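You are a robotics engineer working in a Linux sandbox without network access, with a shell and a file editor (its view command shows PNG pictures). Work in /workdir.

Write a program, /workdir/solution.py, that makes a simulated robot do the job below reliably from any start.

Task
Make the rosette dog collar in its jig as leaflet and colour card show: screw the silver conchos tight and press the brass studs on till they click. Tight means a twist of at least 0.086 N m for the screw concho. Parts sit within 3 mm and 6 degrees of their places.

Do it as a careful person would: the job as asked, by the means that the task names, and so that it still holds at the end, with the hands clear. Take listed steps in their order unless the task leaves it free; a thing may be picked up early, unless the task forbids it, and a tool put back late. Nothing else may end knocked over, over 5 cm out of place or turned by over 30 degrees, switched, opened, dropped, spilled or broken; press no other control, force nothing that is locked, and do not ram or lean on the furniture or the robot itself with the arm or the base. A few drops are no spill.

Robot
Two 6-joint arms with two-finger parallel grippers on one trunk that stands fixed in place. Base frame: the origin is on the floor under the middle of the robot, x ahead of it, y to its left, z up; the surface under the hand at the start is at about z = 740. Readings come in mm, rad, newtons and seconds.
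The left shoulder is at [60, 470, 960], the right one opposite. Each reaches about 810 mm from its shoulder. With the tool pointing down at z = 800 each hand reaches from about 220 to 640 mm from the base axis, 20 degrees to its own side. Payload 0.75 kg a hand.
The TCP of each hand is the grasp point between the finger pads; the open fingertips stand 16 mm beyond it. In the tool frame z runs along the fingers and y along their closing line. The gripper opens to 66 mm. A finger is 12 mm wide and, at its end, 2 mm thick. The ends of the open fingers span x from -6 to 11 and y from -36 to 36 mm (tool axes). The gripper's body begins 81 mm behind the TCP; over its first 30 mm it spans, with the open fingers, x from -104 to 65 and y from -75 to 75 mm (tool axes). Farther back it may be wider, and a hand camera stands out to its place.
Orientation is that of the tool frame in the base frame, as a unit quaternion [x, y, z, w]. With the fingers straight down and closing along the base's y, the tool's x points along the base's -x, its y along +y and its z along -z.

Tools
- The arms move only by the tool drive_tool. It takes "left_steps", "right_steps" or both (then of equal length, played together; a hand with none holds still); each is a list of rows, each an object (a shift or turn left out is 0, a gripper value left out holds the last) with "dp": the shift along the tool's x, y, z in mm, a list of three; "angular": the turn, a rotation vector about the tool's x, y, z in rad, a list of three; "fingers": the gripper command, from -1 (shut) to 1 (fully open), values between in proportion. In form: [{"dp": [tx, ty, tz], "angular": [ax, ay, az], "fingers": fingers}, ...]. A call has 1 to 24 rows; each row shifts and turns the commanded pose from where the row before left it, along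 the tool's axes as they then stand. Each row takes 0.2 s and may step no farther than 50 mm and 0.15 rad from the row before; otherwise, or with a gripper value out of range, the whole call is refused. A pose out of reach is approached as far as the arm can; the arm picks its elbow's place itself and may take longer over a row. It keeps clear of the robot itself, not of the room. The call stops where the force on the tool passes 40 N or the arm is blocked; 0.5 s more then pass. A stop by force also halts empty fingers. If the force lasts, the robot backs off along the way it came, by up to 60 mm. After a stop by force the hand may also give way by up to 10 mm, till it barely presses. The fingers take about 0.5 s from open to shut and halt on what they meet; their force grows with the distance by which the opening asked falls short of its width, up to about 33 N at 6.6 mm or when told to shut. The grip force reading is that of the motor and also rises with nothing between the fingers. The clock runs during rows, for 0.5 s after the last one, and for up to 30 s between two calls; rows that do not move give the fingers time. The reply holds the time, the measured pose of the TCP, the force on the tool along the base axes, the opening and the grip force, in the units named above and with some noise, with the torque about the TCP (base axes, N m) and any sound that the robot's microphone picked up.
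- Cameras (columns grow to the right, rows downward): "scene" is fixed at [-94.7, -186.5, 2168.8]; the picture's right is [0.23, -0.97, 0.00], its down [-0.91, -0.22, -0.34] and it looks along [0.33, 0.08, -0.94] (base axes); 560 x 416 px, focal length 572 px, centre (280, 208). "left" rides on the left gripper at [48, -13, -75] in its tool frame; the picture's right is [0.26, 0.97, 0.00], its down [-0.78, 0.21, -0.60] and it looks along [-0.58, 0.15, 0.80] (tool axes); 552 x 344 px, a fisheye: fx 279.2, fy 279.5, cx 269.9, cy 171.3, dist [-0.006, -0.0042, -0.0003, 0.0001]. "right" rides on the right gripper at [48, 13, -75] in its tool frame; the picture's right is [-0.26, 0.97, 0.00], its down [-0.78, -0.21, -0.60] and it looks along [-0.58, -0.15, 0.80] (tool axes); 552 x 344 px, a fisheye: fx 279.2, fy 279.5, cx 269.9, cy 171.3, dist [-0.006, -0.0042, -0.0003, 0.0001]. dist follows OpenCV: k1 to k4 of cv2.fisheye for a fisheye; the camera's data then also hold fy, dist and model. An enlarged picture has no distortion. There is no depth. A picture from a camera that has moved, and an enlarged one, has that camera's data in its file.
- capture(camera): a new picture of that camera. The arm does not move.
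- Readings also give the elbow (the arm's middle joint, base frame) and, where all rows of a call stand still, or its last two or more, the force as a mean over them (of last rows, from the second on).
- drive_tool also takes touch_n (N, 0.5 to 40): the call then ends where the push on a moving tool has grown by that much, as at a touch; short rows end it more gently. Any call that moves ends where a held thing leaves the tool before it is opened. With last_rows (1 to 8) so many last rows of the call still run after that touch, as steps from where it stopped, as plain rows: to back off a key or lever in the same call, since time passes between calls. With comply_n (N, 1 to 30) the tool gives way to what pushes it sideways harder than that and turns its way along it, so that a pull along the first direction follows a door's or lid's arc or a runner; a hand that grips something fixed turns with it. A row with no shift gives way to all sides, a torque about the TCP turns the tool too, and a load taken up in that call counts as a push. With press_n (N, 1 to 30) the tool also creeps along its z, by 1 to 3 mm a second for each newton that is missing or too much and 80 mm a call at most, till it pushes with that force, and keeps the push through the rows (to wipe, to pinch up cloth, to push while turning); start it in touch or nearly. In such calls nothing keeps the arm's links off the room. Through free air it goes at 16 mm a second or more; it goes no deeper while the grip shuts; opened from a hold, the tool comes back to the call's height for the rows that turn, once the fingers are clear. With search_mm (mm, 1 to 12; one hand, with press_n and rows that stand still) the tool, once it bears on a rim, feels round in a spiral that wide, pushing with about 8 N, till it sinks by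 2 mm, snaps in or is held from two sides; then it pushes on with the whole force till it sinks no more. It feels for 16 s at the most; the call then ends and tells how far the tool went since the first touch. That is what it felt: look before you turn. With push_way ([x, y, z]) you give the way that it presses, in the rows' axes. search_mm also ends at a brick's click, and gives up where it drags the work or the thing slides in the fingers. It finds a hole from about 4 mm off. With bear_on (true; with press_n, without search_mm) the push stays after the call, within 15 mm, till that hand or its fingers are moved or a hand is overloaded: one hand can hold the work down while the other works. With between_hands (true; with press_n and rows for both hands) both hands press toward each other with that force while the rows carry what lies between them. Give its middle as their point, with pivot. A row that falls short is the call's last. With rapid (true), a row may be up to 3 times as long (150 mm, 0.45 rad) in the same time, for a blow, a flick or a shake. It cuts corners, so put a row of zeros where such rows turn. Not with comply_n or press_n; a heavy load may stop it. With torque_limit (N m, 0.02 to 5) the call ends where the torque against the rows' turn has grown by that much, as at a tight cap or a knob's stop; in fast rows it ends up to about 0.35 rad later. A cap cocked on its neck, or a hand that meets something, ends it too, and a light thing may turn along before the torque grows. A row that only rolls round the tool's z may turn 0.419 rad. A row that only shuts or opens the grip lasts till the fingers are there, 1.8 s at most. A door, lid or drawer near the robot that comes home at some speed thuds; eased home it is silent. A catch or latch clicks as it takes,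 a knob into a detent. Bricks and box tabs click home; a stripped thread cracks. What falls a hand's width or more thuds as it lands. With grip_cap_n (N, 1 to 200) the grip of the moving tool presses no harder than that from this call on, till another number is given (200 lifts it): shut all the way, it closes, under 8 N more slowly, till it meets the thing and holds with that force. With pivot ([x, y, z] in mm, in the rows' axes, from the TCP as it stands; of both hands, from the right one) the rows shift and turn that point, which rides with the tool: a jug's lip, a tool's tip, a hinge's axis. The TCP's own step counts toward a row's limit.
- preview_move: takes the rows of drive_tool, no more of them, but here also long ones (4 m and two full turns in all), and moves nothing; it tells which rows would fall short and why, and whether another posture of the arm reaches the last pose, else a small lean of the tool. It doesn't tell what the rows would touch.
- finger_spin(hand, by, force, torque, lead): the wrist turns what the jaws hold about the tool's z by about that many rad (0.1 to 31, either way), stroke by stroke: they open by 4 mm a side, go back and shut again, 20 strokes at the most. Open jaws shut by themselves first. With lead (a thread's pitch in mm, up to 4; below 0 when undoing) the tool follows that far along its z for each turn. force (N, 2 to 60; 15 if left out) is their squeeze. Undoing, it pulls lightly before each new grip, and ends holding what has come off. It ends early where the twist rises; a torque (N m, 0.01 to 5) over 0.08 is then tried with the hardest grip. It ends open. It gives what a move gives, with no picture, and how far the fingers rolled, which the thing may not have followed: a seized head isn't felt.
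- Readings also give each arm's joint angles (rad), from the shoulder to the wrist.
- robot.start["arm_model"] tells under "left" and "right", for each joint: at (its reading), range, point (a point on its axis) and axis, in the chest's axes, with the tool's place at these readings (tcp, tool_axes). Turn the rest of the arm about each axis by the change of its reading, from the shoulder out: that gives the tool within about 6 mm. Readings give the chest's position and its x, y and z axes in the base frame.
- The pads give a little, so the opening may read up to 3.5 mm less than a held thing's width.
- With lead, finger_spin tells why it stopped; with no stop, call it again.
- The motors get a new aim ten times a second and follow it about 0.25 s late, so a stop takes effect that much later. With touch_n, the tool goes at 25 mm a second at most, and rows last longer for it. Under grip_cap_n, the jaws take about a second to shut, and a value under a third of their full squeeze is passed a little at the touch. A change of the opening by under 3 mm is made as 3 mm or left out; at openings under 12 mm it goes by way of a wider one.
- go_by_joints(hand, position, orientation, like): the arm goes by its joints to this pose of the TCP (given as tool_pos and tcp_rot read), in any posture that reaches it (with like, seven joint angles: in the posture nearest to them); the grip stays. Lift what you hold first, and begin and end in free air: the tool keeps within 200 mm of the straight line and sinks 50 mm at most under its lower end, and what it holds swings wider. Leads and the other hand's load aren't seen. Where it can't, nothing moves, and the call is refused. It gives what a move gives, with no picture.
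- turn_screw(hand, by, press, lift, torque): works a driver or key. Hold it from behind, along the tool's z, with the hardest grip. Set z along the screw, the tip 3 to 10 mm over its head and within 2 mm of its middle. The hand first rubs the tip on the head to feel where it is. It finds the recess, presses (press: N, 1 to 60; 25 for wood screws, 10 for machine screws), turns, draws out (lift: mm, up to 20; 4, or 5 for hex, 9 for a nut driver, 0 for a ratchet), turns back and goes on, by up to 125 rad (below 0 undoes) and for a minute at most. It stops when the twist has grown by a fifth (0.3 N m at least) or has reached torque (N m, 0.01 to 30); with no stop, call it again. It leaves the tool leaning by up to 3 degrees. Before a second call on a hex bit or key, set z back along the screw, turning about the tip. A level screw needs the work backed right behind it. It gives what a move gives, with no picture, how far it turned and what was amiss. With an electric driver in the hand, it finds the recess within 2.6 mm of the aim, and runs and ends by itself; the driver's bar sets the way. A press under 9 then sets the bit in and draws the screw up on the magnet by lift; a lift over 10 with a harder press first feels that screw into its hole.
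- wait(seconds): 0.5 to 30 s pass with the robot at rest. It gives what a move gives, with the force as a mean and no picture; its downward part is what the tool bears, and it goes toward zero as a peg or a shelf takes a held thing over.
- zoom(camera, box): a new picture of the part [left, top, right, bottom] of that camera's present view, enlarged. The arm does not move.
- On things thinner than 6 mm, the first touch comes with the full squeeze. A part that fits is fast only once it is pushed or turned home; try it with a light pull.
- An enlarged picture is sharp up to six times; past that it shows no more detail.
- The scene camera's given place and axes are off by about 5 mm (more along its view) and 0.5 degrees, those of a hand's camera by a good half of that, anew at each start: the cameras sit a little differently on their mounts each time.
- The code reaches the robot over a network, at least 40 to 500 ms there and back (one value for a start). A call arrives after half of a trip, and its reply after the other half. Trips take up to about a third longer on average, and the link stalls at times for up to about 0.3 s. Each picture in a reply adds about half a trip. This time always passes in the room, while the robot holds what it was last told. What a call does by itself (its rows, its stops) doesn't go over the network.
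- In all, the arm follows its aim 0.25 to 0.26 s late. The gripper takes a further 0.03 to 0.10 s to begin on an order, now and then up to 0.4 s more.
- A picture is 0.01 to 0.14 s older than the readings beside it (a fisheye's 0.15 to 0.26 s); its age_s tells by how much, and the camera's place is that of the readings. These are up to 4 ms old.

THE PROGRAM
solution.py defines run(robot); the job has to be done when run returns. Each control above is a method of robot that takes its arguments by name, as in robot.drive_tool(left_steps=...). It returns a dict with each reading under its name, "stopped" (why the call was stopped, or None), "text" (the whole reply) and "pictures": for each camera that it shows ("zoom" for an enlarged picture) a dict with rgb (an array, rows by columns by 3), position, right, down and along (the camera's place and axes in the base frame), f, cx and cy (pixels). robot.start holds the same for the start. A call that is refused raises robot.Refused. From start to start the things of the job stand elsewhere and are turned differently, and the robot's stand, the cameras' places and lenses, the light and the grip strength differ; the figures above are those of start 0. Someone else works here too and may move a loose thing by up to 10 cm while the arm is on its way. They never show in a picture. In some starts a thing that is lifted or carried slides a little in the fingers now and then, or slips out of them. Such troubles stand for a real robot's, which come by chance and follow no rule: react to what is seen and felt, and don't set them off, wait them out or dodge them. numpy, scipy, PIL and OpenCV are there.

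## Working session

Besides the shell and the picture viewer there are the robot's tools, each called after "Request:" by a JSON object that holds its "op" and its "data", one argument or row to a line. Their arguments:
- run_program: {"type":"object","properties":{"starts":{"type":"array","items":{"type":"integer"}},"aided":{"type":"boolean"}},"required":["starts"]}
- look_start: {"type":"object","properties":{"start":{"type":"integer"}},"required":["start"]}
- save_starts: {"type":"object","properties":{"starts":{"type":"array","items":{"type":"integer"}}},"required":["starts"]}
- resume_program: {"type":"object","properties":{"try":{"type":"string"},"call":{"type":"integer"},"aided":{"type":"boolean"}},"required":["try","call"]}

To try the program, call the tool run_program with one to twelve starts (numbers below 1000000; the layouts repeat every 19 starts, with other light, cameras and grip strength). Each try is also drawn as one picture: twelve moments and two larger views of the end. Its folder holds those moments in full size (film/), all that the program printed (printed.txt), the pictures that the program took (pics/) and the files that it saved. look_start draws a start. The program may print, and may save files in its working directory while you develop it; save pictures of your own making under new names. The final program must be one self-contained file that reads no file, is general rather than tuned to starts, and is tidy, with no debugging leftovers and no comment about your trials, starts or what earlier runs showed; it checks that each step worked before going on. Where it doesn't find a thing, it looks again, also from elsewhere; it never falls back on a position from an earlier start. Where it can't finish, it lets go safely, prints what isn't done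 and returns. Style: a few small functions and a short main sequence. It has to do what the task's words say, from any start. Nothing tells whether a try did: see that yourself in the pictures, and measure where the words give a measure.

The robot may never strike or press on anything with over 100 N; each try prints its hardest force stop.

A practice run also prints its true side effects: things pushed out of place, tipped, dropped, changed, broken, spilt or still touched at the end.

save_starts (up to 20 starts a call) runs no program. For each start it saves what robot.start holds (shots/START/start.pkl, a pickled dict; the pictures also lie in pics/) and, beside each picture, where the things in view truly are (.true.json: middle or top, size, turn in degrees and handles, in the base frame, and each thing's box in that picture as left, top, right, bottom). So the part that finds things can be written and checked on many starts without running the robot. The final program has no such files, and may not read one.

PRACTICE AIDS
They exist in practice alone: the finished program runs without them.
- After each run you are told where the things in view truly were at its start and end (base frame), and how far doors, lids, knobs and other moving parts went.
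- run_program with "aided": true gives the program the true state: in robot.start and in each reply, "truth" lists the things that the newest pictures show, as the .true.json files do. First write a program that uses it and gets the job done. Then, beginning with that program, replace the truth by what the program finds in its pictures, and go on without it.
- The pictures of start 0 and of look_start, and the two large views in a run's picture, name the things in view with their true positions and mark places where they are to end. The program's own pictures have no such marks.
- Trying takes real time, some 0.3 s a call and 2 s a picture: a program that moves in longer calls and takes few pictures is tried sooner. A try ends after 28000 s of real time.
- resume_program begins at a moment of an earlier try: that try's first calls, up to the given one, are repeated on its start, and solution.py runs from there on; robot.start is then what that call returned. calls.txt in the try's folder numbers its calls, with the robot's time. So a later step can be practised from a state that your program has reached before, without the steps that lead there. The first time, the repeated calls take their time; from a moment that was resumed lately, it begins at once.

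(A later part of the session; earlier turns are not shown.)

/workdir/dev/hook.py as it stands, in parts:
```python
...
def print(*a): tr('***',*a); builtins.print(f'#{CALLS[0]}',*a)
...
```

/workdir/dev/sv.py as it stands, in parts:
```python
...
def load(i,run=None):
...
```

```bash
cd /workdir
awk -F'[# ]' '($2>=452 && $2<=480)' runs/062_start132/trace.txt | grep -v "d \[ *-\?0\.0\?[0-9]\? *-\?0\.0\?[0-9]\? *-\?0\.0\?[0-9]\? *\]"| cut -c1-120; echo; awk -F'[# ]' '($2>=1036 && $2<=1062)' runs/062_start136/trace.txt | grep -v "d \[ *-\?0\.0\?[0-9]\? *-\?0\.0\?[0-9]\? *-\?0\.0\?[0-9]\? *\]" | cut -c1-120
cat > dev/t77.py <<'E'
import pickle,numpy as np,sys
np.set_printoptions(linewidth=200,suppress=True,precision=1)
for spec in sys.argv[1:]:
  run,a,b=spec.split(','); print(run)
  for l in pickle.load(open(f'runs/{run}/log.pkl','rb')):
    if l[0]=='play' and int(a)<=l[2]['call']<=int(b): d=l[2]; print(d['call'],l[1][0],d['tip'],np.array(d['force']),d['width'],d['squeeze'],'q %.2f %.2f'%(d['q'][2],d['q'][4]))
E
python3 dev/t77.py 062_start132,458,476 062_start136,1044,1058
```

```text
#454 sight concho zoom [484.76 103.6  773.2 ] d [-0.65  0.   -0.67] yaw 9.4 c 0.94
#454 petals 204 [ 1.44 -0.07  0.69] yaw -0.2 c 0.50
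#454 petals 204 [ 0.42 -0.34  1.57] yaw 0.6 c 0.62
#457 sight concho zoom [484.69 103.53 773.45] d [-0.06 -0.07  0.25] yaw 1.9 c 0.94
#457 petals 204 [ 1.58 -0.24  1.25] yaw 0.2 c 0.48
#457 petals 204 [ 0.43 -0.09  1.98] yaw 0.6 c 0.65
#460 sight concho zoom [484.24 104.29 773.34] d [-0.44  0.77 -0.18] yaw 13.1 c 0.95
#460 petals 204 [ 2.02 -0.66  1.02] yaw 0.2 c 0.48
#460 petals 204 [ 0.92 -0.39  1.79] yaw 0.1 c 0.64
#463 sight concho zoom [484.86 104.1  773.58] d [ 0.62 -0.19  0.24] yaw 1.9 c 0.93
#463 petals 204 [ 1.76 -0.33  1.5 ] yaw 0.1 c 0.46
#463 petals 204 [ 0.71 -0.08  2.13] yaw 0.1 c 0.64
#466 sight concho zoom [485.53 103.51 774.07] d [ 0.67 -0.58  0.49] yaw 15.0 c 0.95
#466 petals 204 [ 1.7  -0.31  1.92] yaw 0.1 c 0.49
#466 petals 204 [ 0.6  -0.02  2.65] yaw 0.2 c 0.64
#469 sight concho zoom [484.28 104.27 773.34] d [-1.25  0.75 -0.67] yaw 5.6 c 0.91
#469 petals 204 [ 1.87 -0.29  1.08] yaw 0.0 c 0.48
#469 petals 204 [0.71 0.   1.98] yaw 0.1 c 0.64
#472 sight concho zoom [485.98 103.84 773.51] d [ 1.69 -0.43  0.17] yaw 18.8 c 0.93
#472 petals 204 [ 1.84 -0.38  1.39] yaw 0.0 c 0.49
#472 petals 204 [ 0.72 -0.06  2.23] yaw -0.1 c 0.64
#475 sight concho zoom [490.34 106.53 774.71] d [4.36 2.69 1.2 ] yaw 20.6 c 0.30
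#475 sight concho zoom [490.42 106.58 773.25] d [ 0.08  0.05 -1.46] yaw 20.6 c 0.30
#475 post [485.71 105.17 773.4 ] d [-0.26  1.33  0.  ] c 0.31
#475 *** concho on post 3: the concho part does not show on post 3
#480 sight teal zoom [487.08 110.65 756.4 ] d [ 8.9  7.4 -3.6] yaw 15.0 c 0.28
#480 level 2 left h 0 l 35 [ 8.9  7.4 -3.6]
#480 sight concho zoom [492.76 104.14 769.35] d [ 5.69 -6.51  2.05] yaw 7.5 c 0.30
#480 sight concho zoom [492.54 104.12 770.88] d [-0.22 -0.02  1.53] yaw 7.5 c 0.27
#480 post [485.44 104.4  773.4 ] d [-1.63 -6.25  0.  ] c 0.27
#480 *** concho on post 3: the concho part does not show on post 3

#1037 petals 204 [1.38 0.47 1.52] yaw -1.0 c 0.51
#1037 petals 204 [ 0.9  -0.58  2.73] yaw 4.8 c 0.63
#1037 STRAIGHTEN white 4.8
#1039 settle right 1 calls [0.8  0.22 0.21] 0.1 deg q2 0.97
#1040 lower by 4.2 in 1 [-0.29  0.06  0.45]
#1043 petals 204 [0.92 1.72 1.59] yaw -1.3 c 0.58
#1043 petals 204 [0.8  0.6  3.09] yaw 4.5 c 0.63
#1043 STRAIGHTEN white 4.5
#1046 settle right 2 calls [-0.1  -0.29 -0.54] 0.1 deg q2 0.98
#1048 lower by 3.5 in 2 [0.2  0.14 0.65]
#1051 petals 204 [ 0.03 -0.66 -2.79] yaw 8.3 c 0.16
#1051 petals 204 [2.04 2.27 2.73] yaw 3.4 c 0.63
#1051 STRAIGHTEN white 3.4
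#1054 settle right 2 calls [0.63 0.65 0.45] 0.3 deg q2 0.96
#1055 lower by 4.5 in 1 [-0.17 -0.26  0.77]
#1056 !! stopped in row 4 (right hand): the held thing left the tool; the commanded pose is now the measured one []
#1056 *** concho on post 5: stopped in row 4 (right hand): the held thing left the tool; the commanded pose is now the m
#1061 sight red zoom [532.44 -19.07 761.19] d [ 1.03 10.76  1.19] yaw 15.0 c 0.21
#1061 *** concho on post 5: the leather does not show at post 5
062_start132
458 l [482.2 104.9 776. ] [  7.9 -12.   -7.3] 17.9 26.3 q 1.56 0.58
459 l [482.  103.5 776.1] [-9.  13.2  3.5] 29.9 0.0 q 1.16 1.08
461 l [482.6 104.9 777.2] [  7.8 -11.7  -6.3] 17.7 25.8 q 1.56 0.58
462 l [481.9 102.8 776.3] [-8.6 12.5  1.9] 29.7 0.1 q 1.16 1.08
464 l [482.4 104.7 776.1] [  8.  -11.4  -7.2] 17.9 26.4 q 1.56 0.58
465 l [481.8 103.7 776.2] [-9.3 12.6  3.6] 29.9 0.2 q 1.17 1.08
467 l [481.5 105.  777.1] [  7.7 -10.9  -6.5] 17.8 26.4 q 1.56 0.59
468 l [482.2 103.2 776.7] [-9.8 13.7  2.6] 29.8 0.1 q 1.16 1.08
470 l [483.4 104.2 776.9] [  6.2 -10.3  -5.5] 17.8 25.8 q 1.55 0.59
471 l [481.7 103.  777.3] [-8.1 12.1  2.3] 29.8 0.0 q 1.16 1.08
473 l [482.7 103.9 778.1] [ 7.  -8.9 -4.7] 0.0 20.7 q 1.55 0.59
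474 l [482.  104.2 776.8] [-8.4 13.2  3.2] 30.0 0.1 q 1.17 1.08
476 l [481.8 103.5 776.7] [-5.7  9.3  3.3] 36.0 0.1 q 1.16 1.08
062_start136
1044 r [536.2 -33.5 778.2] [-10.1  -6.2   3.3] 33.9 0.0 q 0.99 0.81
1045 r [535.8 -30.4 770.6] [-15.5 -10.2   4.2] 33.9 0.1 q 0.97 0.80
1046 r [535.  -30.  770.5] [-14.9  -9.8   2.5] 33.9 0.1 q 0.98 0.79
1047 r [535.7 -29.  768.1] [-9.5 -7.3  3.8] 33.9 0.1 q 0.98 0.79
1048 r [535.3 -29.6 767.6] [ 2.3  2.1 -1.1] 33.9 0.0 q 0.98 0.79
1049 r [537.4 -28.5 770.2] [16.5  9.1 -4.4] 17.9 24.4 q 1.03 0.72
1050 r [536.6 -29.2 778.7] [-15.3  -8.7   2.3] 33.9 0.0 q 0.97 0.81
1052 r [536.6 -29.3 778.7] [-13.9  -8.4   4.1] 33.9 0.0 q 0.96 0.82
1053 r [535.9 -26.2 772. ] [-14.9 -10.3   3.1] 33.9 0.0 q 0.95 0.81
1054 r [536.9 -27.4 771.1] [-12.1  -8.7   3.8] 33.9 0.0 q 0.96 0.80
1055 r [536.1 -28.3 767.4] [1.7 1.5 3.6] 33.9 0.1 q 0.96 0.80
1056 r [536.6 -29.4 765.7] [-10.6  -6.8   0.5] 0.0 19.8 q 1.01 0.74
1057 r [536.7 -28.3 766.5] [5.9 4.2 0.5] 24.0 0.1 q 1.01 0.74
1058 r [538.9 -27.5 802.8] [ 8.1  6.2 -6.6] 24.0 0.0 q 1.01 0.78
```

```bash
cd /workdir; ls src bak | head -60; wc -l src/*; cat src/i_fit.py
```

```text
bak:
final_056.py
src_037
src_043
src_045
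src_046
src_049
src_052
src_053
src_055
src_056
src_060
src_061
src_062

src:
a_geom.py
b_view.py
c_arm.py
d_plan.py
e_survey.py
f_bench.py
g_strap.py
h_carry.py
i_fit.py
z_main.py
  160 src/a_geom.py
  286 src/b_view.py
  172 src/c_arm.py
   96 src/d_plan.py
  137 src/e_survey.py
  174 src/f_bench.py
  134 src/g_strap.py
  237 src/h_carry.py
  246 src/i_fit.py
   33 src/z_main.py
 1675 total

# ---------------------------------------------------------------- rosettes
def fit_rosette(bench, name, index, layer):
    """Thread a rosette on its post, with a petal along the strap as on the card; push it down if it hangs."""
    puts, drop = post_ways(bench, name, index), POST_TOPS[index] - LAYERS[layer]
    if (name, index) in bench.mounted:
        arm, way = easiest(puts)
        top = view_post(bench, arm, index, way)[1]
    else:
        hold, top, way = fetch(bench, name, index, puts)
        with hold:
            hold.hover(top, way)
            thread(hold.arm, *hold.pose(top, way), drop - 1.5, 4, 3)
        arm, bench.mounted[name, index] = hold.arm, hold.let_go()
    seat = top - drop * UP
    arm.glide(top + 12 * UP)
    rosette = check_mounted(bench, arm.zoom(seat, KINDS[name].radius + 7), name, index, seat + 3 * UP, 3.5, 8)
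    if rosette.place[2] > seat[2] + 2:
        arm.glide(top + 4 * UP, opening=15)
        require(arm.lower(seat + 3 * UP, way.axes) < 4, f'the {name} rosette does not lie flat')


# ---------------------------------------------------------------- conchos
def best_stroke(bench, arm, index, leans, lengths):
    """An arm's best clockwise stroke on a concho, as (cost, its postures); lengths count steps of heading."""
    tip, strokes = bench.post(index) - 1.5 * UP, []
    ways = {(way.lean, way.heading): way for way in postures(arm, tip, bench.heights(tip), 30, leans)}
    for lean, steps, first in itertools.product(leans, lengths, range(max(lengths), len(HEADINGS))):
        run = [ways.get((lean, HEADINGS[first - step])) for step in range(steps + 1)]
        if all(run) and np.abs(np.diff([way.q for way in run], axis=0)).max() < 0.2:
            strokes.append((max(way.cost for way in run) + 20 / steps, run))
    return min(strokes, key=lambda stroke: stroke[0], default=(np.inf, []))


def swing(arm, tip, way, opening, force=0):
    """Work the fingers, then turn the hand about the upright through its fingertips, bearing down meanwhile."""
    start, axes = arm.true_pose()
    sweep = wrapped(way.heading - heading_of(axes))
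    shares = eased(int(max(abs(sweep) / 0.1, norm(tip - start) / 2)) + 2)
    path = [arm.solve(start + s * (tip - start), leaning(way.heading - (1 - s) * sweep, way.lean)) for s in shares]
    arm.follow(path, opening, [force] * (len(path) - 1) + [0] if force else None)


def has_caught(hold, way):
    """Whether a held concho has taken its thread: then it does not follow a turn backward, to a given posture."""
    arm, part = hold.arm, hold.part
    swing(arm, arm.true_pose()[0], way, 0, 4)
    carried = hold.reckon().yaw
    require(part.sight(arm.zoom(part.place + 8 * UP, 16), 3, 2) > 0.3, 'the concho has slipped')
    hold.note()
    return abs(wrapped(part.yaw - carried, FLUTE)) > FLUTE / 5


def start_concho(bench, index):
    """Set a concho on its post, rubbing round till it takes the thread, and give it a first turn."""
    runs = {arm: best_stroke(bench, arm, index, LEANS, (6, 9))[1] for arm in bench.arms}
    hold, top, way = fetch(bench, 'concho', index, {arm: run[-1:] for arm, run in runs.items()})
    arm, tries = hold.arm, runs[hold.arm][::-3]
    with hold:
        hold.hover(top, way, 5.5)
        for radius, here, back in zip((0, 1.2, 2.2), tries, tries[1:]):
            if radius:
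                arm.rub(hold.pose(top, here)[0], radius, 3)
            arm.lower(*hold.pose(top - 2 * UP, here))
            if has_caught(hold, back):
                break
        else:
            raise Trouble(f'the concho does not take the thread of post {index + 1}')
    bench.mounted['concho', index] = hold.part
    swing(arm, arm.true_pose()[0], way, 0, 4)
    hold.let_go()


def crooked_rosette(view, index, top):
    """The lower one of the rosettes under a concho that have crept out of line with the strap, if there is one."""
    for colours, layer in zip((LARGE_COLOURS, SMALL_COLOURS), LAYERS):
        rosette = Part(colours[LONG.index(index)], top + (layer - POST_TOPS[index]) * UP)
        clarity, rosette.place, rosette.yaw = find_petals(view, rosette.kind.outline, rosette.place)
        if clarity > 0.35 and abs(rosette.yaw) > np.radians(3.3):
            return rosette


def straighten(arm, rosette, first, last, shift):
    """Take a rosette by its edge and turn it back into line, within the concho's stroke."""
    sweep, opening, tip = first.heading - last.heading, 2 * rosette.kind.radius + 8, rosette.place + 1.3 * UP
    angle = min(abs(rosette.yaw), sweep)
    ends = [(tip, first), (tip + shift * angle / sweep, first._replace(heading=first.heading - angle))]
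    (start, here), (end, there) = ends if rosette.yaw > 0 else ends[::-1]
    arm.grip(opening)
    arm.settle(start + 4 * UP, leaning(here.heading, here.lean), 1.0)
    arm.lower(start, leaning(here.heading, here.lean))
    swing(arm, arm.true_pose()[0] + end - start, there, 0, 0.5)
    arm.glide(tip + 12 * UP, first.axes, opening=opening)


def check_collar(arm, concho, home, way, play):
    """Where a concho is no longer where this posture saw it before, drag the collar back into its groove by it."""
    pull = (home - concho.place) * [1, 1, 0]
    if norm(pull * [0.75, 1, 0]) > play:
        arm.grip(30)
        arm.settle(grip_point(concho), way.axes, 1.0)
        swing(arm, arm.true_pose()[0] + pull + unit(pull), way, 0, 4)
        raise Trouble('the collar had shifted in the jig')


def tighten(bench, arm, index, first, last):
    """Screw a concho down stroke by stroke, till it is seen to stand still under more twist than is asked for.

    The rosettes under it are kept in line for as long as they are loose."""
    end = view_mounted(bench, arm, 'concho', index, last)[0].place
    concho, top = view_mounted(bench, arm, 'concho', index, first)
    shift = end - concho.place      # the two postures have the concho at slightly different places
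    tip, stuck = concho.place + 3 * UP, 0
    home = bench.homes.setdefault((index, arm.side, first.heading, first.lean), concho.place)
    check_collar(arm, concho, home, first, 2.6)
    arm.grip(30)
    for _ in range(int(12 * 2 * np.pi / (first.heading - last.heading))):
        tip[2], yaw = min(tip[2], concho.place[2] + 3), concho.yaw
        if norm(arm.true_pose()[0] - tip) > 1.8:
            arm.settle(tip, first.axes, 1.0)
        swing(arm, np.r_[tip[:2], arm.true_pose()[0][2]] + shift, last, 0, 4)
        firm = 17 < arm.width < 20 and arm.squeeze * SLIP_LEVER > TIGHT
        swing(arm, tip, first, 30)
        view = arm.zoom(concho.place + 8 * UP, 21)
        check_mounted(bench, view, 'concho', index, concho.place, 4, 3)
        stuck = stuck + 1 if firm and abs(wrapped(concho.yaw - yaw, FLUTE)) < FLUTE / 5 else 0
        if stuck >= 3:
            return require(concho.place[2] < top[2] - 1.5, f'the concho on post {index + 1} jams before it is down')
        for _ in range(0 if stuck else 4):
            rosette = crooked_rosette(view, index, np.r_[concho.place[:2], top[2]])
            if not rosette:
                break
            straighten(arm, rosette, first, last, shift)
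            view = arm.zoom(concho.place + 8 * UP, 21)
    raise Trouble(f'the concho on post {index + 1} does not get tight')


def fit_concho(bench, index):
    """Start a concho and tighten it.

    The strokes end halfway between two flutes, so that it shows whether the concho follows, and they are short,
    so that the fingers do not wander off it when they slip."""
    if ('concho', index) not in bench.mounted:
        start_concho(bench, index)
    strokes = [(*best_stroke(bench, arm, index, (*LEANS, np.radians(46)), (4, 11)), arm) for arm in bench.arms]
    _, run, arm = min(strokes, key=lambda stroke: stroke[0])
    require(run, f'no hand can turn a concho on post {index + 1}')
    tighten(bench, arm, index, run[0], run[-1])


# ---------------------------------------------------------------- studs
def press(arm, most, slack):
    """Bear down ever harder, till there is a click or the fingers slide; gives how far they went."""
    start, slide = arm.true_pose()[0], np.zeros(3)
    for force in range(6, most + 1, 4):
        if not arm.clicked and norm(slide) < slack:
            arm.bear(force)
            slide = arm.true_pose()[0] - start
    arm.relieve()
    return slide


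def take_back(hold, index, complaint):
    """Lay a stud that is not well on its post back on the table."""
    del hold.bench.mounted['stud', index]
    with hold:
        raise Trouble(complaint)


def set_stud(bench, index, puts):
    """Fetch a stud, lower it over its post and press it on as it is held."""
    hold, top, way = fetch(bench, 'stud', index, puts)
    top = top - rz(way.heading) @ [0.6, 0, 0]       # the fingers run a little ahead as they go down
    with hold:
        hold.hover(top, way)
        thread(hold.arm, *hold.pose(top, way), 6, 2, 0.8)
    bench.mounted['stud', index], height = hold.part, hold.reckon().place[2]
    press(hold.arm, 18, 2)
    if not hold.arm.clicked and hold.reckon().place[2] > height + 1.2:
        take_back(hold, index, f'the stud came up from post {index + 1}')
    hold.let_go()


def upright_stud(bench, arm, index, way):
    """The stud on a post, if it looks round from above."""
    stud, top = view_mounted(bench, arm, 'stud', index, way)
    if stud.score < 0.78:
        stud.place[2] = top[2] - 2
        approach(arm, stud.place + 18 * UP, way.axes, bench.heights(), 27)
        take_back(Hold(bench, arm, stud, way), index, f'the stud sat crooked on post {index + 1}')
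    return stud


def touch_down(arm, spot, axes):
    """Set the fingertips down gently, and again where they miss their place."""
    aim = spot
    for _ in range(3):
        arm.settle(aim + 3.5 * UP, axes)
        arm.lower(aim, axes)
        miss = (arm.true_pose()[0] - spot) * [1, 1, 0]
        if norm(miss) < 0.8:
            return
        aim = aim - 0.6 * miss


def push_dome(bench, index, puts):
    """Press on a stud that sits loose on its post, with the nearly shut fingers just past the top of its dome.

    Where they slide off, they are set down a little farther the other way, and at last in another posture."""
    arm, way = easiest(puts)
    ahead, past = rz(way.heading)[:, 0], 1.2
    for _ in range(4):
        stud = upright_stud(bench, arm, index, way)
        arm.grip(5)
        touch_down(arm, stud.place + (stud.kind.height - 1.6) * UP + past * ahead, way.axes)
        past -= 0.8 * np.sign(press(arm, 22, 3.3) @ ahead)
        if arm.clicked:
            return
    arm.barred.append(way.q)


def fit_stud(bench, index):
    clicked, puts = lambda: any(arm.clicked for arm in bench.arms), post_ways(bench, 'stud', index)
    if ('stud', index) not in bench.mounted:
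        for arm in bench.arms:
            arm.clicked = False
        set_stud(bench, index, puts)
    if not clicked():
        push_dome(bench, index, puts)
    require(clicked(), f'the stud on post {index + 1} does not click')


# ---------------------------------------------------------------- the collar in its groove
def mark_collar(bench):
    """Note where two of the posts stand while the collar lies undisturbed."""
    for index in (LONG[0], LONG[-1]):
        arm, way = easiest(post_ways(bench, 'concho', index))
        clarity, top = find_post(look_down(bench, arm, index, way), bench.post(index), (11, 11))
        require_seen(arm, clarity > 0.5, f'post {index + 1} does not show')
        bench.marks[index] = (arm, way, top)


def seat_collar(bench):
    """See by the outer conchos that the collar lies where it lay at first."""
    for index, (arm, way, top) in bench.marks.items():
        check_collar(arm, view_mounted(bench, arm, 'concho', index, way)[0], top, way, 1.7)
```

```bash
cd /workdir; cat src/c_arm.py; cat src/z_main.py
```

```text
# ---------------------------------------------------------------- arms
class Arm:
    """One arm, steered in joint space so that sag and friction can be allowed for."""
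    STIFFNESS = np.array([240, 240, 240, 65, 65, 65])       # N m for each rad that a motor's aim leads
    SAG = np.array([0, -60, -22, -140, -68, 0]) / 1000      # rad of lead for each metre of the weight's lever
    FRICTION = np.array([[2.7, 7, 4.5, 2, 3, 2.6], [0, 32, 10, 0, 0, 0]]) / 1000      # rad, and rad for each metre

    def __init__(self, robot, side):
        self.robot, self.side = robot, side
        self.chain = Chain(robot.start, side)
        self.errors, self.camera_shift = np.zeros(13), np.zeros(3)
        self.table_tint, self.clicked, self.barred, self.load = np.zeros(2), False, [], 0
        self.note(robot.start)
        self.aim, self.owed = self.q.copy(), np.zeros(6)        # the joint angles that the motors are told
        self.drift = np.linalg.solve(self.response(self.q), -self.SAG * self.chain.loads(self.q))
        self.doubt = pose_variance(10, 0.02)
        self.lens = View(robot.start['pictures'][side], self)

    def note(self, reply):
        """Take over the readings of a reply; the tool's pose refines the coarse joint angles."""
        self.reply = reply
        read = lambda name: np.array(reply[f'{self.side}_{name}'])
        q = np.delete(read('joint angles'), 2) * self.chain.signs
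        place, axes = self.chain.forward(q)
        gap = np.r_[read('tool_pos') - place, rotvec(Rotation.from_quat(read('tcp_rot')).as_matrix() @ axes.T)]
        weights = np.repeat([10, 1400], 3)
        self.q = q + np.linalg.lstsq(np.vstack([self.chain.jacobian(q) * weights[:, None], np.eye(6) * 1800]),
                                     np.r_[gap * weights, np.zeros(6)], rcond=None)[0]
        self.width, self.squeeze = float(read('grip_width')), float(read('gripper_force'))
        self.clicked |= any(line.startswith('heard') and ('snap' in line or 'click' in line)
                            for line in reply['text'].splitlines())

    def offsets(self, q, errors):
        return errors[:6] + np.r_[0, errors[9:], 0] * self.chain.loads(q)

    def true_pose(self, q=None, errors=None):
        """Where the fingertips truly are, and the tool's axes."""
        q = self.q if q is None else q
        place, axes = self.chain.forward(q + self.offsets(q, self.errors if errors is None else errors))
        return place + axes @ TIP, axes

    def solve(self, tip, axes):
        q = self.chain.inverse(tip - axes @ TIP, axes)
        return q - self.offsets(q, self.errors)

    def response(self, q):
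        """How the joints answer a drift of the commanded pose: a shift, and a turn about the middle of the bench."""
        lever = np.eye(6)
        lever[:3, 3:] = np.cross(np.eye(3), self.chain.forward(q)[0] - [450, 0, 800]).T
        return np.linalg.solve(self.chain.jacobian(q), lever)

    def band(self, q):
        """Middle and half width of the range in which a motor's aim may lead without moving it."""
        loads = self.chain.loads(q)
        return self.SAG * loads + self.response(q) @ self.drift, self.FRICTION[0] + self.FRICTION[1] * abs(loads)

    def learn(self, goal, ran):
        """Correct the drift, as a Kalman filter does, by how far the joints that ran have missed a goal."""
        surprise = max(1, norm(self.true_pose(goal)[0] - self.true_pose()[0]) / 2.5) ** 4
        self.doubt = self.doubt + pose_variance(0.12, 0.0003) * min(surprise, 2000)
        slope, jitter = self.response(self.q)[ran], np.linalg.inv(self.chain.jacobian(self.q))[ran]
        noise = jitter @ pose_variance(0.56, 0.0019) @ jitter.T + np.eye(len(slope)) * 0.001 ** 2
        gain = np.linalg.solve(slope @ self.doubt @ slope.T + noise, slope @ self.doubt).T
        self.drift = self.drift + gain @ (goal - self.q)[ran]
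        self.doubt = self.doubt - gain @ slope @ self.doubt

    def play(self, aims, opening=None):
        """Send joint aims as rows, split where a row would be too long; what is rounded off is carried on."""
        rows, ends, aims = [], [self.aim], list(aims)
        while aims:
            (p0, r0), (p1, r1) = self.chain.forward(ends[-1]), self.chain.forward(aims[0])
            step = np.r_[r0.T @ (p1 - p0), rotvec(r0.T @ r1)] + self.owed
            shift, twist = step[:3].round(1), step[3:].round(4)
            if norm(shift) > 45 or norm(twist) > 0.14 or np.abs(aims[0] - ends[-1]).max() > 0.2:
                aims.insert(0, (ends[-1] + aims[0]) / 2)
            else:
                rows.append({'dp': shift.tolist(), 'angular': twist.tolist()})
                ends.append(aims.pop(0))
                self.owed = step - np.r_[shift, twist]
        if opening is not None:
            rows[0]['fingers'] = float(np.clip(opening / 33 - 1, -1, 1))
        for i in range(0, len(rows), 24):
            self.note(self.robot.drive_tool(**{self.side + '_steps': rows[i:i + 24]}))
            self.aim = ends[i + 1:i + 25][-1]
            barred = 'out of reach' in self.reply['text']
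            if barred or self.reply['stopped']:
                self.aim, self.doubt = self.q.copy(), self.doubt + pose_variance(4, 0.012)
                self.barred += [self.q] * barred
                raise Trouble(self.reply['stopped'] or 'a pose was out of reach')

    def follow(self, path, opening=None, forces=None):
        """Work the fingers, then move along joint angles, each motor leading by the edge of its friction band.

        In touch with something, forces tells how hard to bear down at each step. In free air the drift is learnt."""
        aims, last, runs = [] if opening is None else [self.aim], self.q, np.zeros(6)
        for q, force in zip(path, np.zeros(len(path)) if forces is None else forces):
            middle, half = self.band(q)
            step = (q - last) * (np.abs(q - last) > 0.001)
            runs, last = runs * (runs * step >= 0) + step, last + step
            push = -force * self.chain.jacobian(q, TIP)[2] / 1000 / self.STIFFNESS
            aims.append(q + middle + push + half * np.where(runs, np.sign(runs), np.tanh(push / 0.001)))
        self.load = force
        self.play(aims + aims[-1:], opening)
        if forces is None and np.abs(runs[1:3]).min() > 0.007:
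            self.learn(path[-1], runs != 0)

    def glide(self, place, axes=None, speed=30, opening=None):
        """Move the tool in a straight line, easing in and out."""
        p0, r0 = self.true_pose()
        twist = np.zeros(3) if axes is None else rotvec(r0.T @ axes)
        count = int(1.4 * max(norm(place - p0) / speed, norm(twist) / 0.12)) + 2
        self.follow([self.solve(p0 + s * (place - p0), r0 @ turn(s * twist)) for s in eased(count)], opening)

    def settle(self, place, axes, within=0.7):
        """Run up to a pose from above and inside until it is met.

        Coming always the same way, every joint stops at the same edge of its friction band."""
        q = self.solve(place, axes)
        inward = unit((self.chain.shoulder - place) * [1, 1, 0])
        run = q - self.solve(place + 5 * UP + 2.5 * inward, axes)
        run = np.copysign(np.maximum(abs(run), [0.0025, 0.009, 0.012, 0.005, 0.005, 0.005]), run)
        for tries in range(8):
            self.follow([q - run, q - run, q - run / 2, q])
            if norm((self.true_pose()[0] - place) * [1, 1, 0.5]) < within + 0.25 * tries:
                return
        raise Trouble('the hand does not come to rest in its place')

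    def lower(self, place, axes):
        """Go down to a pose in short steps, a little harder where the hand stalls; gives how far it fell short."""
        stalls, gap = 0, self.true_pose()[0][2] - place[2]
        while stalls < 3 and gap > 0.8:
            self.follow([self.solve(place + max(gap - 3, 0) * UP, axes)], None, [1.2 * stalls])
            before, gap = gap, self.true_pose()[0][2] - place[2]
            stalls += before - gap < 0.6
        return gap

    def rub(self, middle, radius, force):
        """Bear down and lead the fingertips round a small circle, with the joints that stick least."""
        angles = np.arange(14) * np.pi / 6
        rim = np.r_[np.c_[np.cos(angles), np.sin(angles)] * radius, [[0, 0]]] + (middle - self.true_pose()[0])[:2]
        slope = self.chain.jacobian(self.q, TIP)[:2] * [0.2, 0, 0, 1, 1, 0]
        steps = rim @ np.linalg.pinv(slope).T * [0.2, 0, 0, 1, 1, 0]
        self.follow(self.q + steps, None, [force] * len(steps))

    def bear(self, force):
        """Bear down with a force where the hand stands."""
        self.follow([self.q] * 2, None, [force] * 2)

    def relieve(self):
        """Take the load off, but for a trace that keeps the hand from rising."""
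        if self.load > 0.3:
            self.bear(0.3)

    def grip(self, opening):
        self.play([self.aim] * 2, opening)
        return self.width

    def look(self):
        return View(self.robot.capture(camera=self.side)['pictures'][self.side], self)

    def zoom(self, point, radius):
        """An enlarged picture of the surroundings of a point."""
        lens = self.lens
        lens.q = self.q
        lens.locate()
        height, width = lens.rgb.shape[:2]
        half = np.clip(lens.picture['f'] * radius / norm(point - lens.eye), 46, height / 2)
        u, v = np.clip(lens.project(point), half, [width - half, height - half])
        box = [int(round(b)) for b in (u - half, v - half, u + half, v + half)]
        return View(self.robot.zoom(camera=self.side, box=box)['pictures']['zoom'], self)


# ---------------------------------------------------------------- the job
STEPS = ([('survey of the bench', Bench.learn, ()), ('look at the collar', mark_collar, ())]
         + [('face strap', lay_strap, ())]
         + [(f'large {name} rosette', fit_rosette, (name, index, 0)) for name, index in zip(LARGE_COLOURS, LONG)]
         + [(f'small {name} rosette', fit_rosette, (name, index, 1)) for name, index in zip(SMALL_COLOURS, LONG)]
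         + [(f'concho on post {index + 1}', fit_concho, (index,)) for index in LONG]
         + [('check of the collar under the conchos', seat_collar, ())]
         + [(f'stud on post {index + 1}', fit_stud, (index,)) for index in range(len(POSTS)) if index not in LONG]
         + [('check of the collar in its jig', seat_collar, ())])


def attempt(bench, title, step, arguments, tries=10):
    """Do a step, afresh after each trouble; tells whether it is done."""
    for arm in bench.arms:
        arm.barred = []
    for _ in range(tries):
        try:
            step(bench, *arguments)
            return True
        except (Trouble, bench.refused, ValueError) as trouble:
            print(f'{title}: {trouble}')
            bench.stand_clear()
    return False


def run(robot):
    bench = Bench(robot)
    left = list(STEPS)
    while left and attempt(bench, *left[0]):
        left.pop(0)
    attempt(bench, 'clearing the hands', Bench.park_all, ())
    print('Not done: ' + ', '.join(title for title, *_ in left) if left else 'The collar is done.')
```

```bash
cd /workdir; cat src/h_carry.py src/f_bench.py
```

```text
# ---------------------------------------------------------------- carrying round parts
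def grip_point(part):
    """Fingertips go a little under a rosette, and stay a little over the foot of the other parts."""
    return part.place + (-1.0 if part.flat else 2.5) * UP


def ways_at(bench, arm, part):
    """An arm's postures for holding a part where it is."""
    return postures(arm, grip_point(part), bench.heights(part.place), 2 * part.kind.radius + 11)


def pair_ways(part, takes, puts):
    """The best postures to take a part and put it down level, with a petal along the strap: (cost, take, put)."""
    def cost(take, put):
        skew = (part.yaw + put.heading - take.heading) / PETAL if part.flat and part.yaw is not None else 0
        return take.cost + put.cost + 0.12 * np.abs(take.q - put.q)[3:].sum() + 4 * abs(skew - round(skew))

    pairs = [(cost(take, put), take, put) for take in takes for put in puts if take.lean == put.lean]
    return min(pairs, key=lambda pair: pair[0], default=None)


def choose_ways(bench, arm, part, puts):
    pair = pair_ways(part, ways_at(bench, arm, part), puts)
    require(pair, f'the {part.name} part is out of reach')
    return pair[1:]


def look_at(bench, arm, part, way):
    """See from above whether a part is still where it was, and what lies round it."""
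    bench.use(arm)
    approach(arm, np.r_[part.place[:2], CLEAR + 8], way.axes, bench.heights(), 66)
    view = arm.look()
    bench.parts.remove(part)
    bench.recent = part.place
    bench.scan([view], part.place[:2], (130, 130))
    near = [other for other in bench.parts if other.name == part.name and norm((other.place - part.place)[:2]) < 25]
    require(near, f'the {part.name} part is not where it was')
    part = near[0]
    if part.flat:
        part.place += (view.eye - part.place) * ((TABLE + PINS) / 2 - part.place[2]) / (view.eye[2] - part.place[2])
    if part.sight(view, 4, 13 if part.flat else 0.1) < 0.25:
        bench.parts.remove(part)
        bench.duds.append(part.place)
        raise Trouble(f'what lies there is no {part.name} part')
    return part


class Hold:
    """A part in a hand. As a context, it lays the part on the table when something goes wrong."""

    def __init__(self, bench, arm, part, way):
        """Lower the open fingers round the part and grip it."""
        self.bench, self.arm, self.part, self.way = bench, arm, part, way
        arm.settle(grip_point(part) + 3 * UP, way.axes, 1.0)
        arm.lower(grip_point(part), way.axes)
        require(-4 < arm.grip(0) - 2 * part.kind.radius < 2, f'the {part.name} part is not in the fingers')
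        self.note()
        self.offset[1] = 0

    def __enter__(self):
        return self

    def __exit__(self, failure, *_):
        if failure and self.arm.width < 2 * self.part.kind.radius + 4 and self.arm.grip(0) > 3:
            rise(self.arm)
            self.lay_down(*free_spot(self.bench, self.arm, self.part, [self.way]))

    def note(self):
        tip, axes = self.arm.true_pose()
        self.offset, self.skew = axes.T @ (self.part.place - tip), self.part.yaw - heading_of(axes)

    def reckon(self):
        """Bring the part's place and yaw up to date with the hand's."""
        tip, axes = self.arm.true_pose()
        self.part.place, self.part.yaw = tip + axes @ self.offset, self.skew + heading_of(axes)
        return self.part

    def sight(self):
        """Measure anew how the part sits in the fingers."""
        part = self.reckon()
        clarity = part.sight(self.arm.zoom(part.place + 4 * UP, part.kind.radius + 7), 3.5, 3)
        gripped = abs(self.arm.width + 1 - 2 * part.kind.radius) < 3
        require(clarity > 0.3 and gripped, f'the {part.name} part has slipped')
        self.note()

    def pose(self, foot, way):
        return foot - way.axes @ self.offset, way.axes

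    def hover(self, foot, way, gap=2.5):
        """Carry the part to above a place, see how it sits and come to rest just over the place."""
        approach(self.arm, *self.pose(np.r_[foot[:2], HOVER], way), self.bench.heights())
        self.arm.glide(*self.pose(foot + (gap + 4.5) * UP, way))
        self.sight()
        self.arm.settle(*self.pose(foot + gap * UP, way))

    def let_go(self):
        self.arm.relieve()
        self.arm.grip(2 * self.part.kind.radius + 9)
        return self.reckon()

    def lay_down(self, spot, way):
        approach(self.arm, *self.pose(spot + 6 * UP, way), self.bench.heights())
        self.arm.lower(*self.pose(spot - 3 * UP, way))
        self.let_go().place[2] = TABLE
        self.bench.parts.append(self.part)


def pick_up(bench, arm, part, way):
    """Come down on a loose part, measuring it on the way, and grip it."""
    approach(arm, part.place + (part.kind.height + 6) * UP, way.axes, bench.heights(), 2 * part.kind.radius + 11)
    view = arm.zoom(part.place + 4 * UP, part.kind.radius + 7)
    if part.sight(view, 4.5, 7 if part.flat else 5) < 0.6:
        bench.duds.append(part.place)
        raise Trouble(f'the {part.name} part does not show between the fingers')
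    hold = Hold(bench, arm, part, way)
    bench.parts.remove(part)
    return hold


def free_spot(bench, arm, part, takes, serves=lambda laid: True):
    """A clear place between the arms where a part may be laid, and the posture for that."""
    room = 2 * ndimage.distance_transform_edt(bench.bare & (bench.heights(part.place) <= TABLE))
    spots = grid((bench.jig[0] - 130, 0), (80, 260), 10, TABLE).reshape(-1, 3)
    reach = np.max([norm((spots - other.chain.shoulder)[:, :2]) for other in bench.arms], 0)
    costs = np.maximum(reach, 580) + 10 * np.maximum(0, part.kind.radius + 28 - cell_values(room, spots))
    for spot in spots[np.argsort(costs)[:150:3]]:
        laid = Part(part.name, spot)
        pair = pair_ways(laid, takes, ways_at(bench, arm, laid))
        if pair and serves(laid):
            return spot, pair[2]
    raise Trouble('there is no room to lay a part down')


def bring_near(bench, name, puts):
    """A part and an arm that can both take it and put it; if need be, it is first laid where that can be done."""
    def plan(arm, part):
        takes = ways_at(bench, arm, part) if puts[arm] else []
        return pair_ways(part, [way for way in takes if joint_room(way.q) > 0.04], puts[arm])

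    for _ in range(3):
        parts = bench.find(name)
        choices = list(itertools.product(bench.arms, parts))
        plans = [(pair, arm, part) for arm, part in choices if (pair := plan(arm, part))]
        if plans:
            pair, arm, part = min(plans, key=lambda choice: choice[0][0] - choice[2].score)
            return look_at(bench, arm, part, pair[1]), arm
        plans = [(ways[0], arm, part) for arm, part in choices if (ways := ways_at(bench, arm, part))]
        if not plans:
            bench.parts = [part for part in bench.parts if part not in parts]
            raise Trouble(f'no hand reaches a {name} part')
        way, arm, part = min(plans, key=lambda choice: choice[0].cost - choice[2].score)
        part = look_at(bench, arm, part, way)
        spot, put = free_spot(bench, arm, part, ways_at(bench, arm, part),
                              lambda laid: any(plan(other, laid) for other in bench.arms))
        with pick_up(bench, arm, part, choose_ways(bench, arm, part, [put])[0]) as hold:
            hold.lay_down(spot, put)
    raise Trouble(f'no hand can bring a {name} part to its post')


def look_down(bench, arm, index, way):
    """An enlarged picture from straight above a post."""
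    top = bench.post(index)
    aside = way.axes @ (arm.lens.mount + arm.camera_shift - TIP) * [1, 1, 0]
    tips = [np.r_[(top - share * aside)[:2], HOVER + 6] for share in (1, 0.6, 0.2)]
    best = max(tips, key=lambda tip: min(joint_room(arm.solve(tip, way.axes)), 0))
    bench.use(arm)
    approach(arm, best, way.axes, bench.heights(), 52)
    return arm.zoom(top, 26)


def require_seen(arm, condition, complaint):
    """Where a thing does not show, the next look is taken from another posture."""
    arm.barred += [arm.q] * (not condition)
    require(condition, complaint)


def view_post(bench, arm, index, way):
    """A picture from above a post, and the post's top as far as the leather round it tells it."""
    view, top = look_down(bench, arm, index, way), bench.post(index)
    foot = np.r_[top[:2], COLLAR + 4]
    if any((name, index) in bench.mounted for name in LARGE_COLOURS):
        rosette = Part(LARGE_COLOURS[LONG.index(index)], foot)
        shows, place = rosette.sight(view, 11, 5) > 0.25, rosette.place
    else:
        clarity, place = find_band(view, foot)
        shows = clarity > 0.7
    require_seen(arm, shows, f'the leather does not show at post {index + 1}')
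    return view, top + place - foot


def fetch(bench, name, index, puts):
    """Measure a post with the empty hand and take a part for it; puts lists each arm's postures there.

    Gives the hold, the post's top and the posture."""
    part, arm = bring_near(bench, name, puts)
    take, put = choose_ways(bench, arm, part, puts[arm])
    clarity, top = find_post(*view_post(bench, arm, index, put), (6, 11))
    require_seen(arm, clarity > 0.5, f'post {index + 1} does not show')
    part = look_at(bench, arm, part, take)
    alike = [way for way in puts[arm] if way.lean == put.lean and abs(way.heading - put.heading) < 0.11]
    take, put = choose_ways(bench, arm, part, alike)
    return pick_up(bench, arm, part, take), top, put


def post_ways(bench, name, index):
    """Each arm's postures for putting a part on a post; for pressing on a stud, the elbow should be well bent."""
    part = Part(name, bench.post(index) - 4 * UP)
    puts = {arm: ways_at(bench, arm, part) for arm in bench.arms}
    require(any(puts.values()), f'no hand reaches post {index + 1}')
    bend = min(1.0, max(way.q[2] for ways in puts.values() for way in ways) - 0.08) if name == 'stud' else 0
    return {arm: [way for way in ways if way.q[2] > bend] for arm, ways in puts.items()}


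def easiest(puts):
    """The best arm and posture among each arm's postures."""
    return min(((arm, ways[0]) for arm, ways in puts.items() if ways), key=lambda choice: choice[1].cost)


def check_mounted(bench, view, name, index, foot, reach, depth):
    """Find a part on its post, near where its foot should be; on a bare post it no longer counts as mounted."""
    part = bench.mounted[name, index]
    seen = Part(name, foot)
    seen.sight(view, reach, depth)
    clarity = seen.sight(view, 1, 1.5)
    if clarity > 0.45 and norm((seen.place - foot)[:2]) < reach:
        part.place, part.yaw, part.score = seen.place, seen.yaw, clarity
        return part
    if find_post(view, np.r_[foot[:2], POST_TOPS[index]], (reach + 2, reach + 2))[0] > 0.5:
        del bench.mounted[name, index]
    raise Trouble(f'the {name} part does not show on post {index + 1}')


def view_mounted(bench, arm, name, index, way):
    """A part on its post as seen from straight above, and the post's top."""
    view, top = view_post(bench, arm, index, way)
    return check_mounted(bench, view, name, index, top - 2.5 * UP, 10 if name == 'stud' else 7, 4), top

# ---------------------------------------------------------------- the bench
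class Part:
    """A round part: its kind, the place of its foot and, for a rosette, the yaw of its petals."""

    def __init__(self, name, place, score=1.0):
        self.name, self.kind, self.place, self.score = name, KINDS[name], place, score
        self.flat, self.yaw = name not in ('concho', 'stud'), None

    def sight(self, view, reach, depth):
        """Measure the part anew in a view; gives how clearly it shows."""
        if self.flat:
            yaws = PETAL * np.arange(6) / 6 if self.yaw is None else self.yaw + PETAL * np.r_[-1:2] / 13
            fits = [(*find_round(view, self.kind.outline, self.place, reach, depth, yaw), yaw) for yaw in yaws]
        elif self.name == 'concho' and not view.fisheye:
            clarity, place, yaw = find_concho(view, self.place, reach, depth)
            fits = [(clarity, find_round(view, flutes(), place, 0.4, 2.5, yaw)[1], yaw)]
        else:
            fits = [(*find_round(view, self.kind.outline, self.place, reach, depth), 0.0)]
        clarity, self.place, self.yaw = max(fits, key=lambda fit: fit[0])
        return clarity


class Bench:
    """The two arms and what is known of the things on the table."""
    DECK = (188, 846)       # front edge and top of the robot's own deck, with a margin
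    SURE = 0.22     # a part that scores less is only worth a closer look
    LOOKS = ((-100, 130, 920, -5), (-60, 130, 865, -22), (-80, 230, 865, 15), (-70, 150, 865, -58),
             (-60, 170, 815, -10), (-130, 20, 935, -25))       # from the jig: x, y, height, heading

    def __init__(self, robot):
        self.arms = [Arm(robot, side) for side in ('left', 'right')]
        self.jig = np.array([430.0, 0])
        self.low = np.full(CELLS.shape[:2], TABLE)
        self.parts, self.views, self.duds, self.mounted, self.homes, self.marks = [], [], [], {}, {}, {}
        self.recent, self.refused, self.dice = np.array([400.0, 0, TABLE]), robot.Refused, np.random.default_rng(0)
        self.assume_leaflet()

    def assume_leaflet(self):
        self.tall = np.clip(TABLE + 1.7 * (CELLS[..., 0] - self.jig[0] - 30), TABLE, TABLE + 270)

    def post(self, index):
        return np.array([self.jig[0], self.jig[1] + POSTS[index], POST_TOPS[index]])

    def on_jig(self, points, margin=0):
        x, y = np.moveaxis(points[..., :2] - self.jig, -1, 0)
        return (abs(x) < JIG_HALF + margin) & (y > JIG_ENDS[0] - margin) & (y < JIG_ENDS[1] + margin)

    def floor(self, point):
        return COLLAR if self.on_jig(point) else TABLE

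    def heights(self, without=(0, 0)):
        """How high things stand, with a slope round the low ones; those at one place may be left out."""
        low = self.low.copy()
        things = [(self.post(i), 2, 0) for i in range(len(POSTS))]
        things += [(part.place, part.kind.radius, part.kind.height) for part in (*self.parts, *self.mounted.values())]
        for place, radius, height in things:
            if norm(place[:2] - without[:2]) > 8:
                inside = norm(CELLS[..., :2] - place[:2]) < radius + 1
                low[inside] = np.maximum(low[inside], place[2] + height)
        for _ in range(5):
            low = np.maximum(low, cv2.dilate(low, np.ones((3, 3))) - 6)
        return np.maximum(np.where(CELLS[..., 0] < self.DECK[0], self.DECK[1], low), self.tall)

    def park(self, arm):
        out = np.sign(arm.chain.shoulder[1])
        q = np.array([0.1 * out, -0.25, 1.75, arm.q[3] / 2, 1.2, arm.q[5]])
        if np.abs(q - arm.q)[:3].max() > 0.15:
            travel(arm, q, self.heights())

    def park_all(self):
        for arm in self.arms:
            self.park(arm)

    def stand_clear(self):
        """After a trouble, take the load off a hand that is low, open it and lift it."""
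        for arm in self.arms:
            if arm.true_pose()[0][2] < CLEAR - 4:
                with contextlib.suppress(Trouble, self.refused):
                    arm.relieve()
                    arm.grip(min(66, max(arm.width + 6, 24)))
                    rise(arm)

    def use(self, arm):
        """Get the other arm out of the way."""
        self.park(self.arms[arm is self.arms[0]])

    def look_from(self, arm, tip, heading):
        """A picture from above a place, as near to a heading as the arm can."""
        heights = self.heights()
        for more in (0, 40, 80):
            ways = postures(arm, tip + more * UP, heights + 15, 66, LEANS[:1])
            if ways:
                self.use(arm)
                way = min(ways, key=lambda way: 0.3 * way.cost + abs(wrapped(way.heading - heading)))
                travel(arm, way.q, heights, 66)
                return arm.look()

    def find_jig(self):
        for place in ((390, 130, 925), (430, 60, 990), (340, 60, 940)):
            for arm, out in zip(self.arms, (1, -1)):
                view = self.look_from(arm, np.array(place) * [1, out, 1], 0)
                seen = view and spot_jig(view, (500, 0), 130)
                if seen:
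                    self.jig = seen[0]
                    return self.assume_leaflet()
        raise Trouble('the jig was not found')

    def learn(self):
        """Find the jig, calibrate arms and cameras on it and chart the table."""
        self.find_jig()
        views = []
        for arm, out in zip(self.arms, (1, -1)):
            for x, y, z, heading in self.LOOKS:
                views.append(self.look_from(arm, np.r_[self.jig + [x, out * y], z], out * np.radians(heading)))
                seen = views[-1] and len(views) < 3 and spot_jig(views[-1], self.jig, 90)
                self.jig = seen[0] if seen else self.jig
            views += self.look_round(arm)
        views = list(filter(None, views))
        self.jig = calibrate(self.arms, views, self.jig)
        self.chart(views)
        self.tall = card_heights(self.bare, CELLS, self.jig)
        self.scan(views, (self.jig[0] - 40, 0), (210, 580), 0.15)
        self.views = views

    def look_round(self, arm):
        out = np.sign(arm.chain.shoulder[1])
        return [self.look_from(arm, np.array([self.jig[0] + x, out * y, 935]), out * heading)
                for x, y, heading in ((-170, 260, 0), (-170, 440, 0.3), (-40, 400, 0.3))]

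    def chart(self, views):
        """Note where the table is bare, and how high the jig, the board and the rest stand."""
        self.bare = bare_table(views, CELLS)
        labels, _ = ndimage.label(~self.bare & ~self.on_jig(CELLS, 4))
        large = (np.bincount(labels.ravel()) > 110)[labels] & (labels > 0)
        self.low = np.where(large, TABLE + 18, TABLE)
        self.low[self.on_jig(CELLS)] = COLLAR

    def scan(self, views, middle, half, least=SURE):
        """Replace what is known of the loose parts in a rectangle by what some views show.

        What shows at a place counts half for each time that a close look found no part there."""
        trust = lambda place: 0.5 ** sum(norm((place - dud)[:2]) < 12 for dud in self.duds)
        spots = [Part(name, place, score) for name, kind in KINDS.items()
                 for floor in ((TABLE, PINS) if kind.height < 5 else (TABLE,))
                 for score, place in find_parts(views, name, floor, middle, half) if score * trust(place) > least]
        in_view = lambda part: (np.all(abs(part.place[:2] - middle) < np.array(half) - 20) and any(
            view.sees(part.place + circle(part.kind.radius + 6, 12)[0], 0.7).all() for view in views))
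        known, self.parts = self.parts, []
        for part in sorted(spots, key=lambda part: -part.score) + [part for part in known if not in_view(part)]:
            apart = all(norm((part.place - other.place)[:2]) > 13 for other in self.parts)
            if apart and not self.on_jig(part.place) and cell_values(self.tall, part.place) < TABLE + 25:
                self.parts.append(part)

    def roam(self):
        """Views of the table from ever other places, beginning near where something was last handled."""
        spots = grid((self.jig[0] - 100, 0), (70, 450), 140, 860).reshape(-1, 3)
        spots += self.dice.uniform([-10, -70, -45], [60, 70, 0])
        for spot in sorted(spots, key=lambda spot: norm(spot - self.recent)):
            view = self.look_from(self.arms[int(spot[1] < 0)], spot, 0.4 * np.sign(spot[1]))
            if view:
                yield view

    def find(self, name):
        """The loose parts of a kind; where none is known, the arms look for one."""
        views = self.roam()
        while not any(part.name == name for part in self.parts):
            view = next(views, None)
            if not view:
                self.duds = []
                raise Trouble(f'no loose {name} part is to be seen')
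            self.scan([view], view.eye[:2], (170, 170))
        parts = [part for part in self.parts if part.name == name]
        return [part for part in parts if part.score > self.SURE] or parts
```

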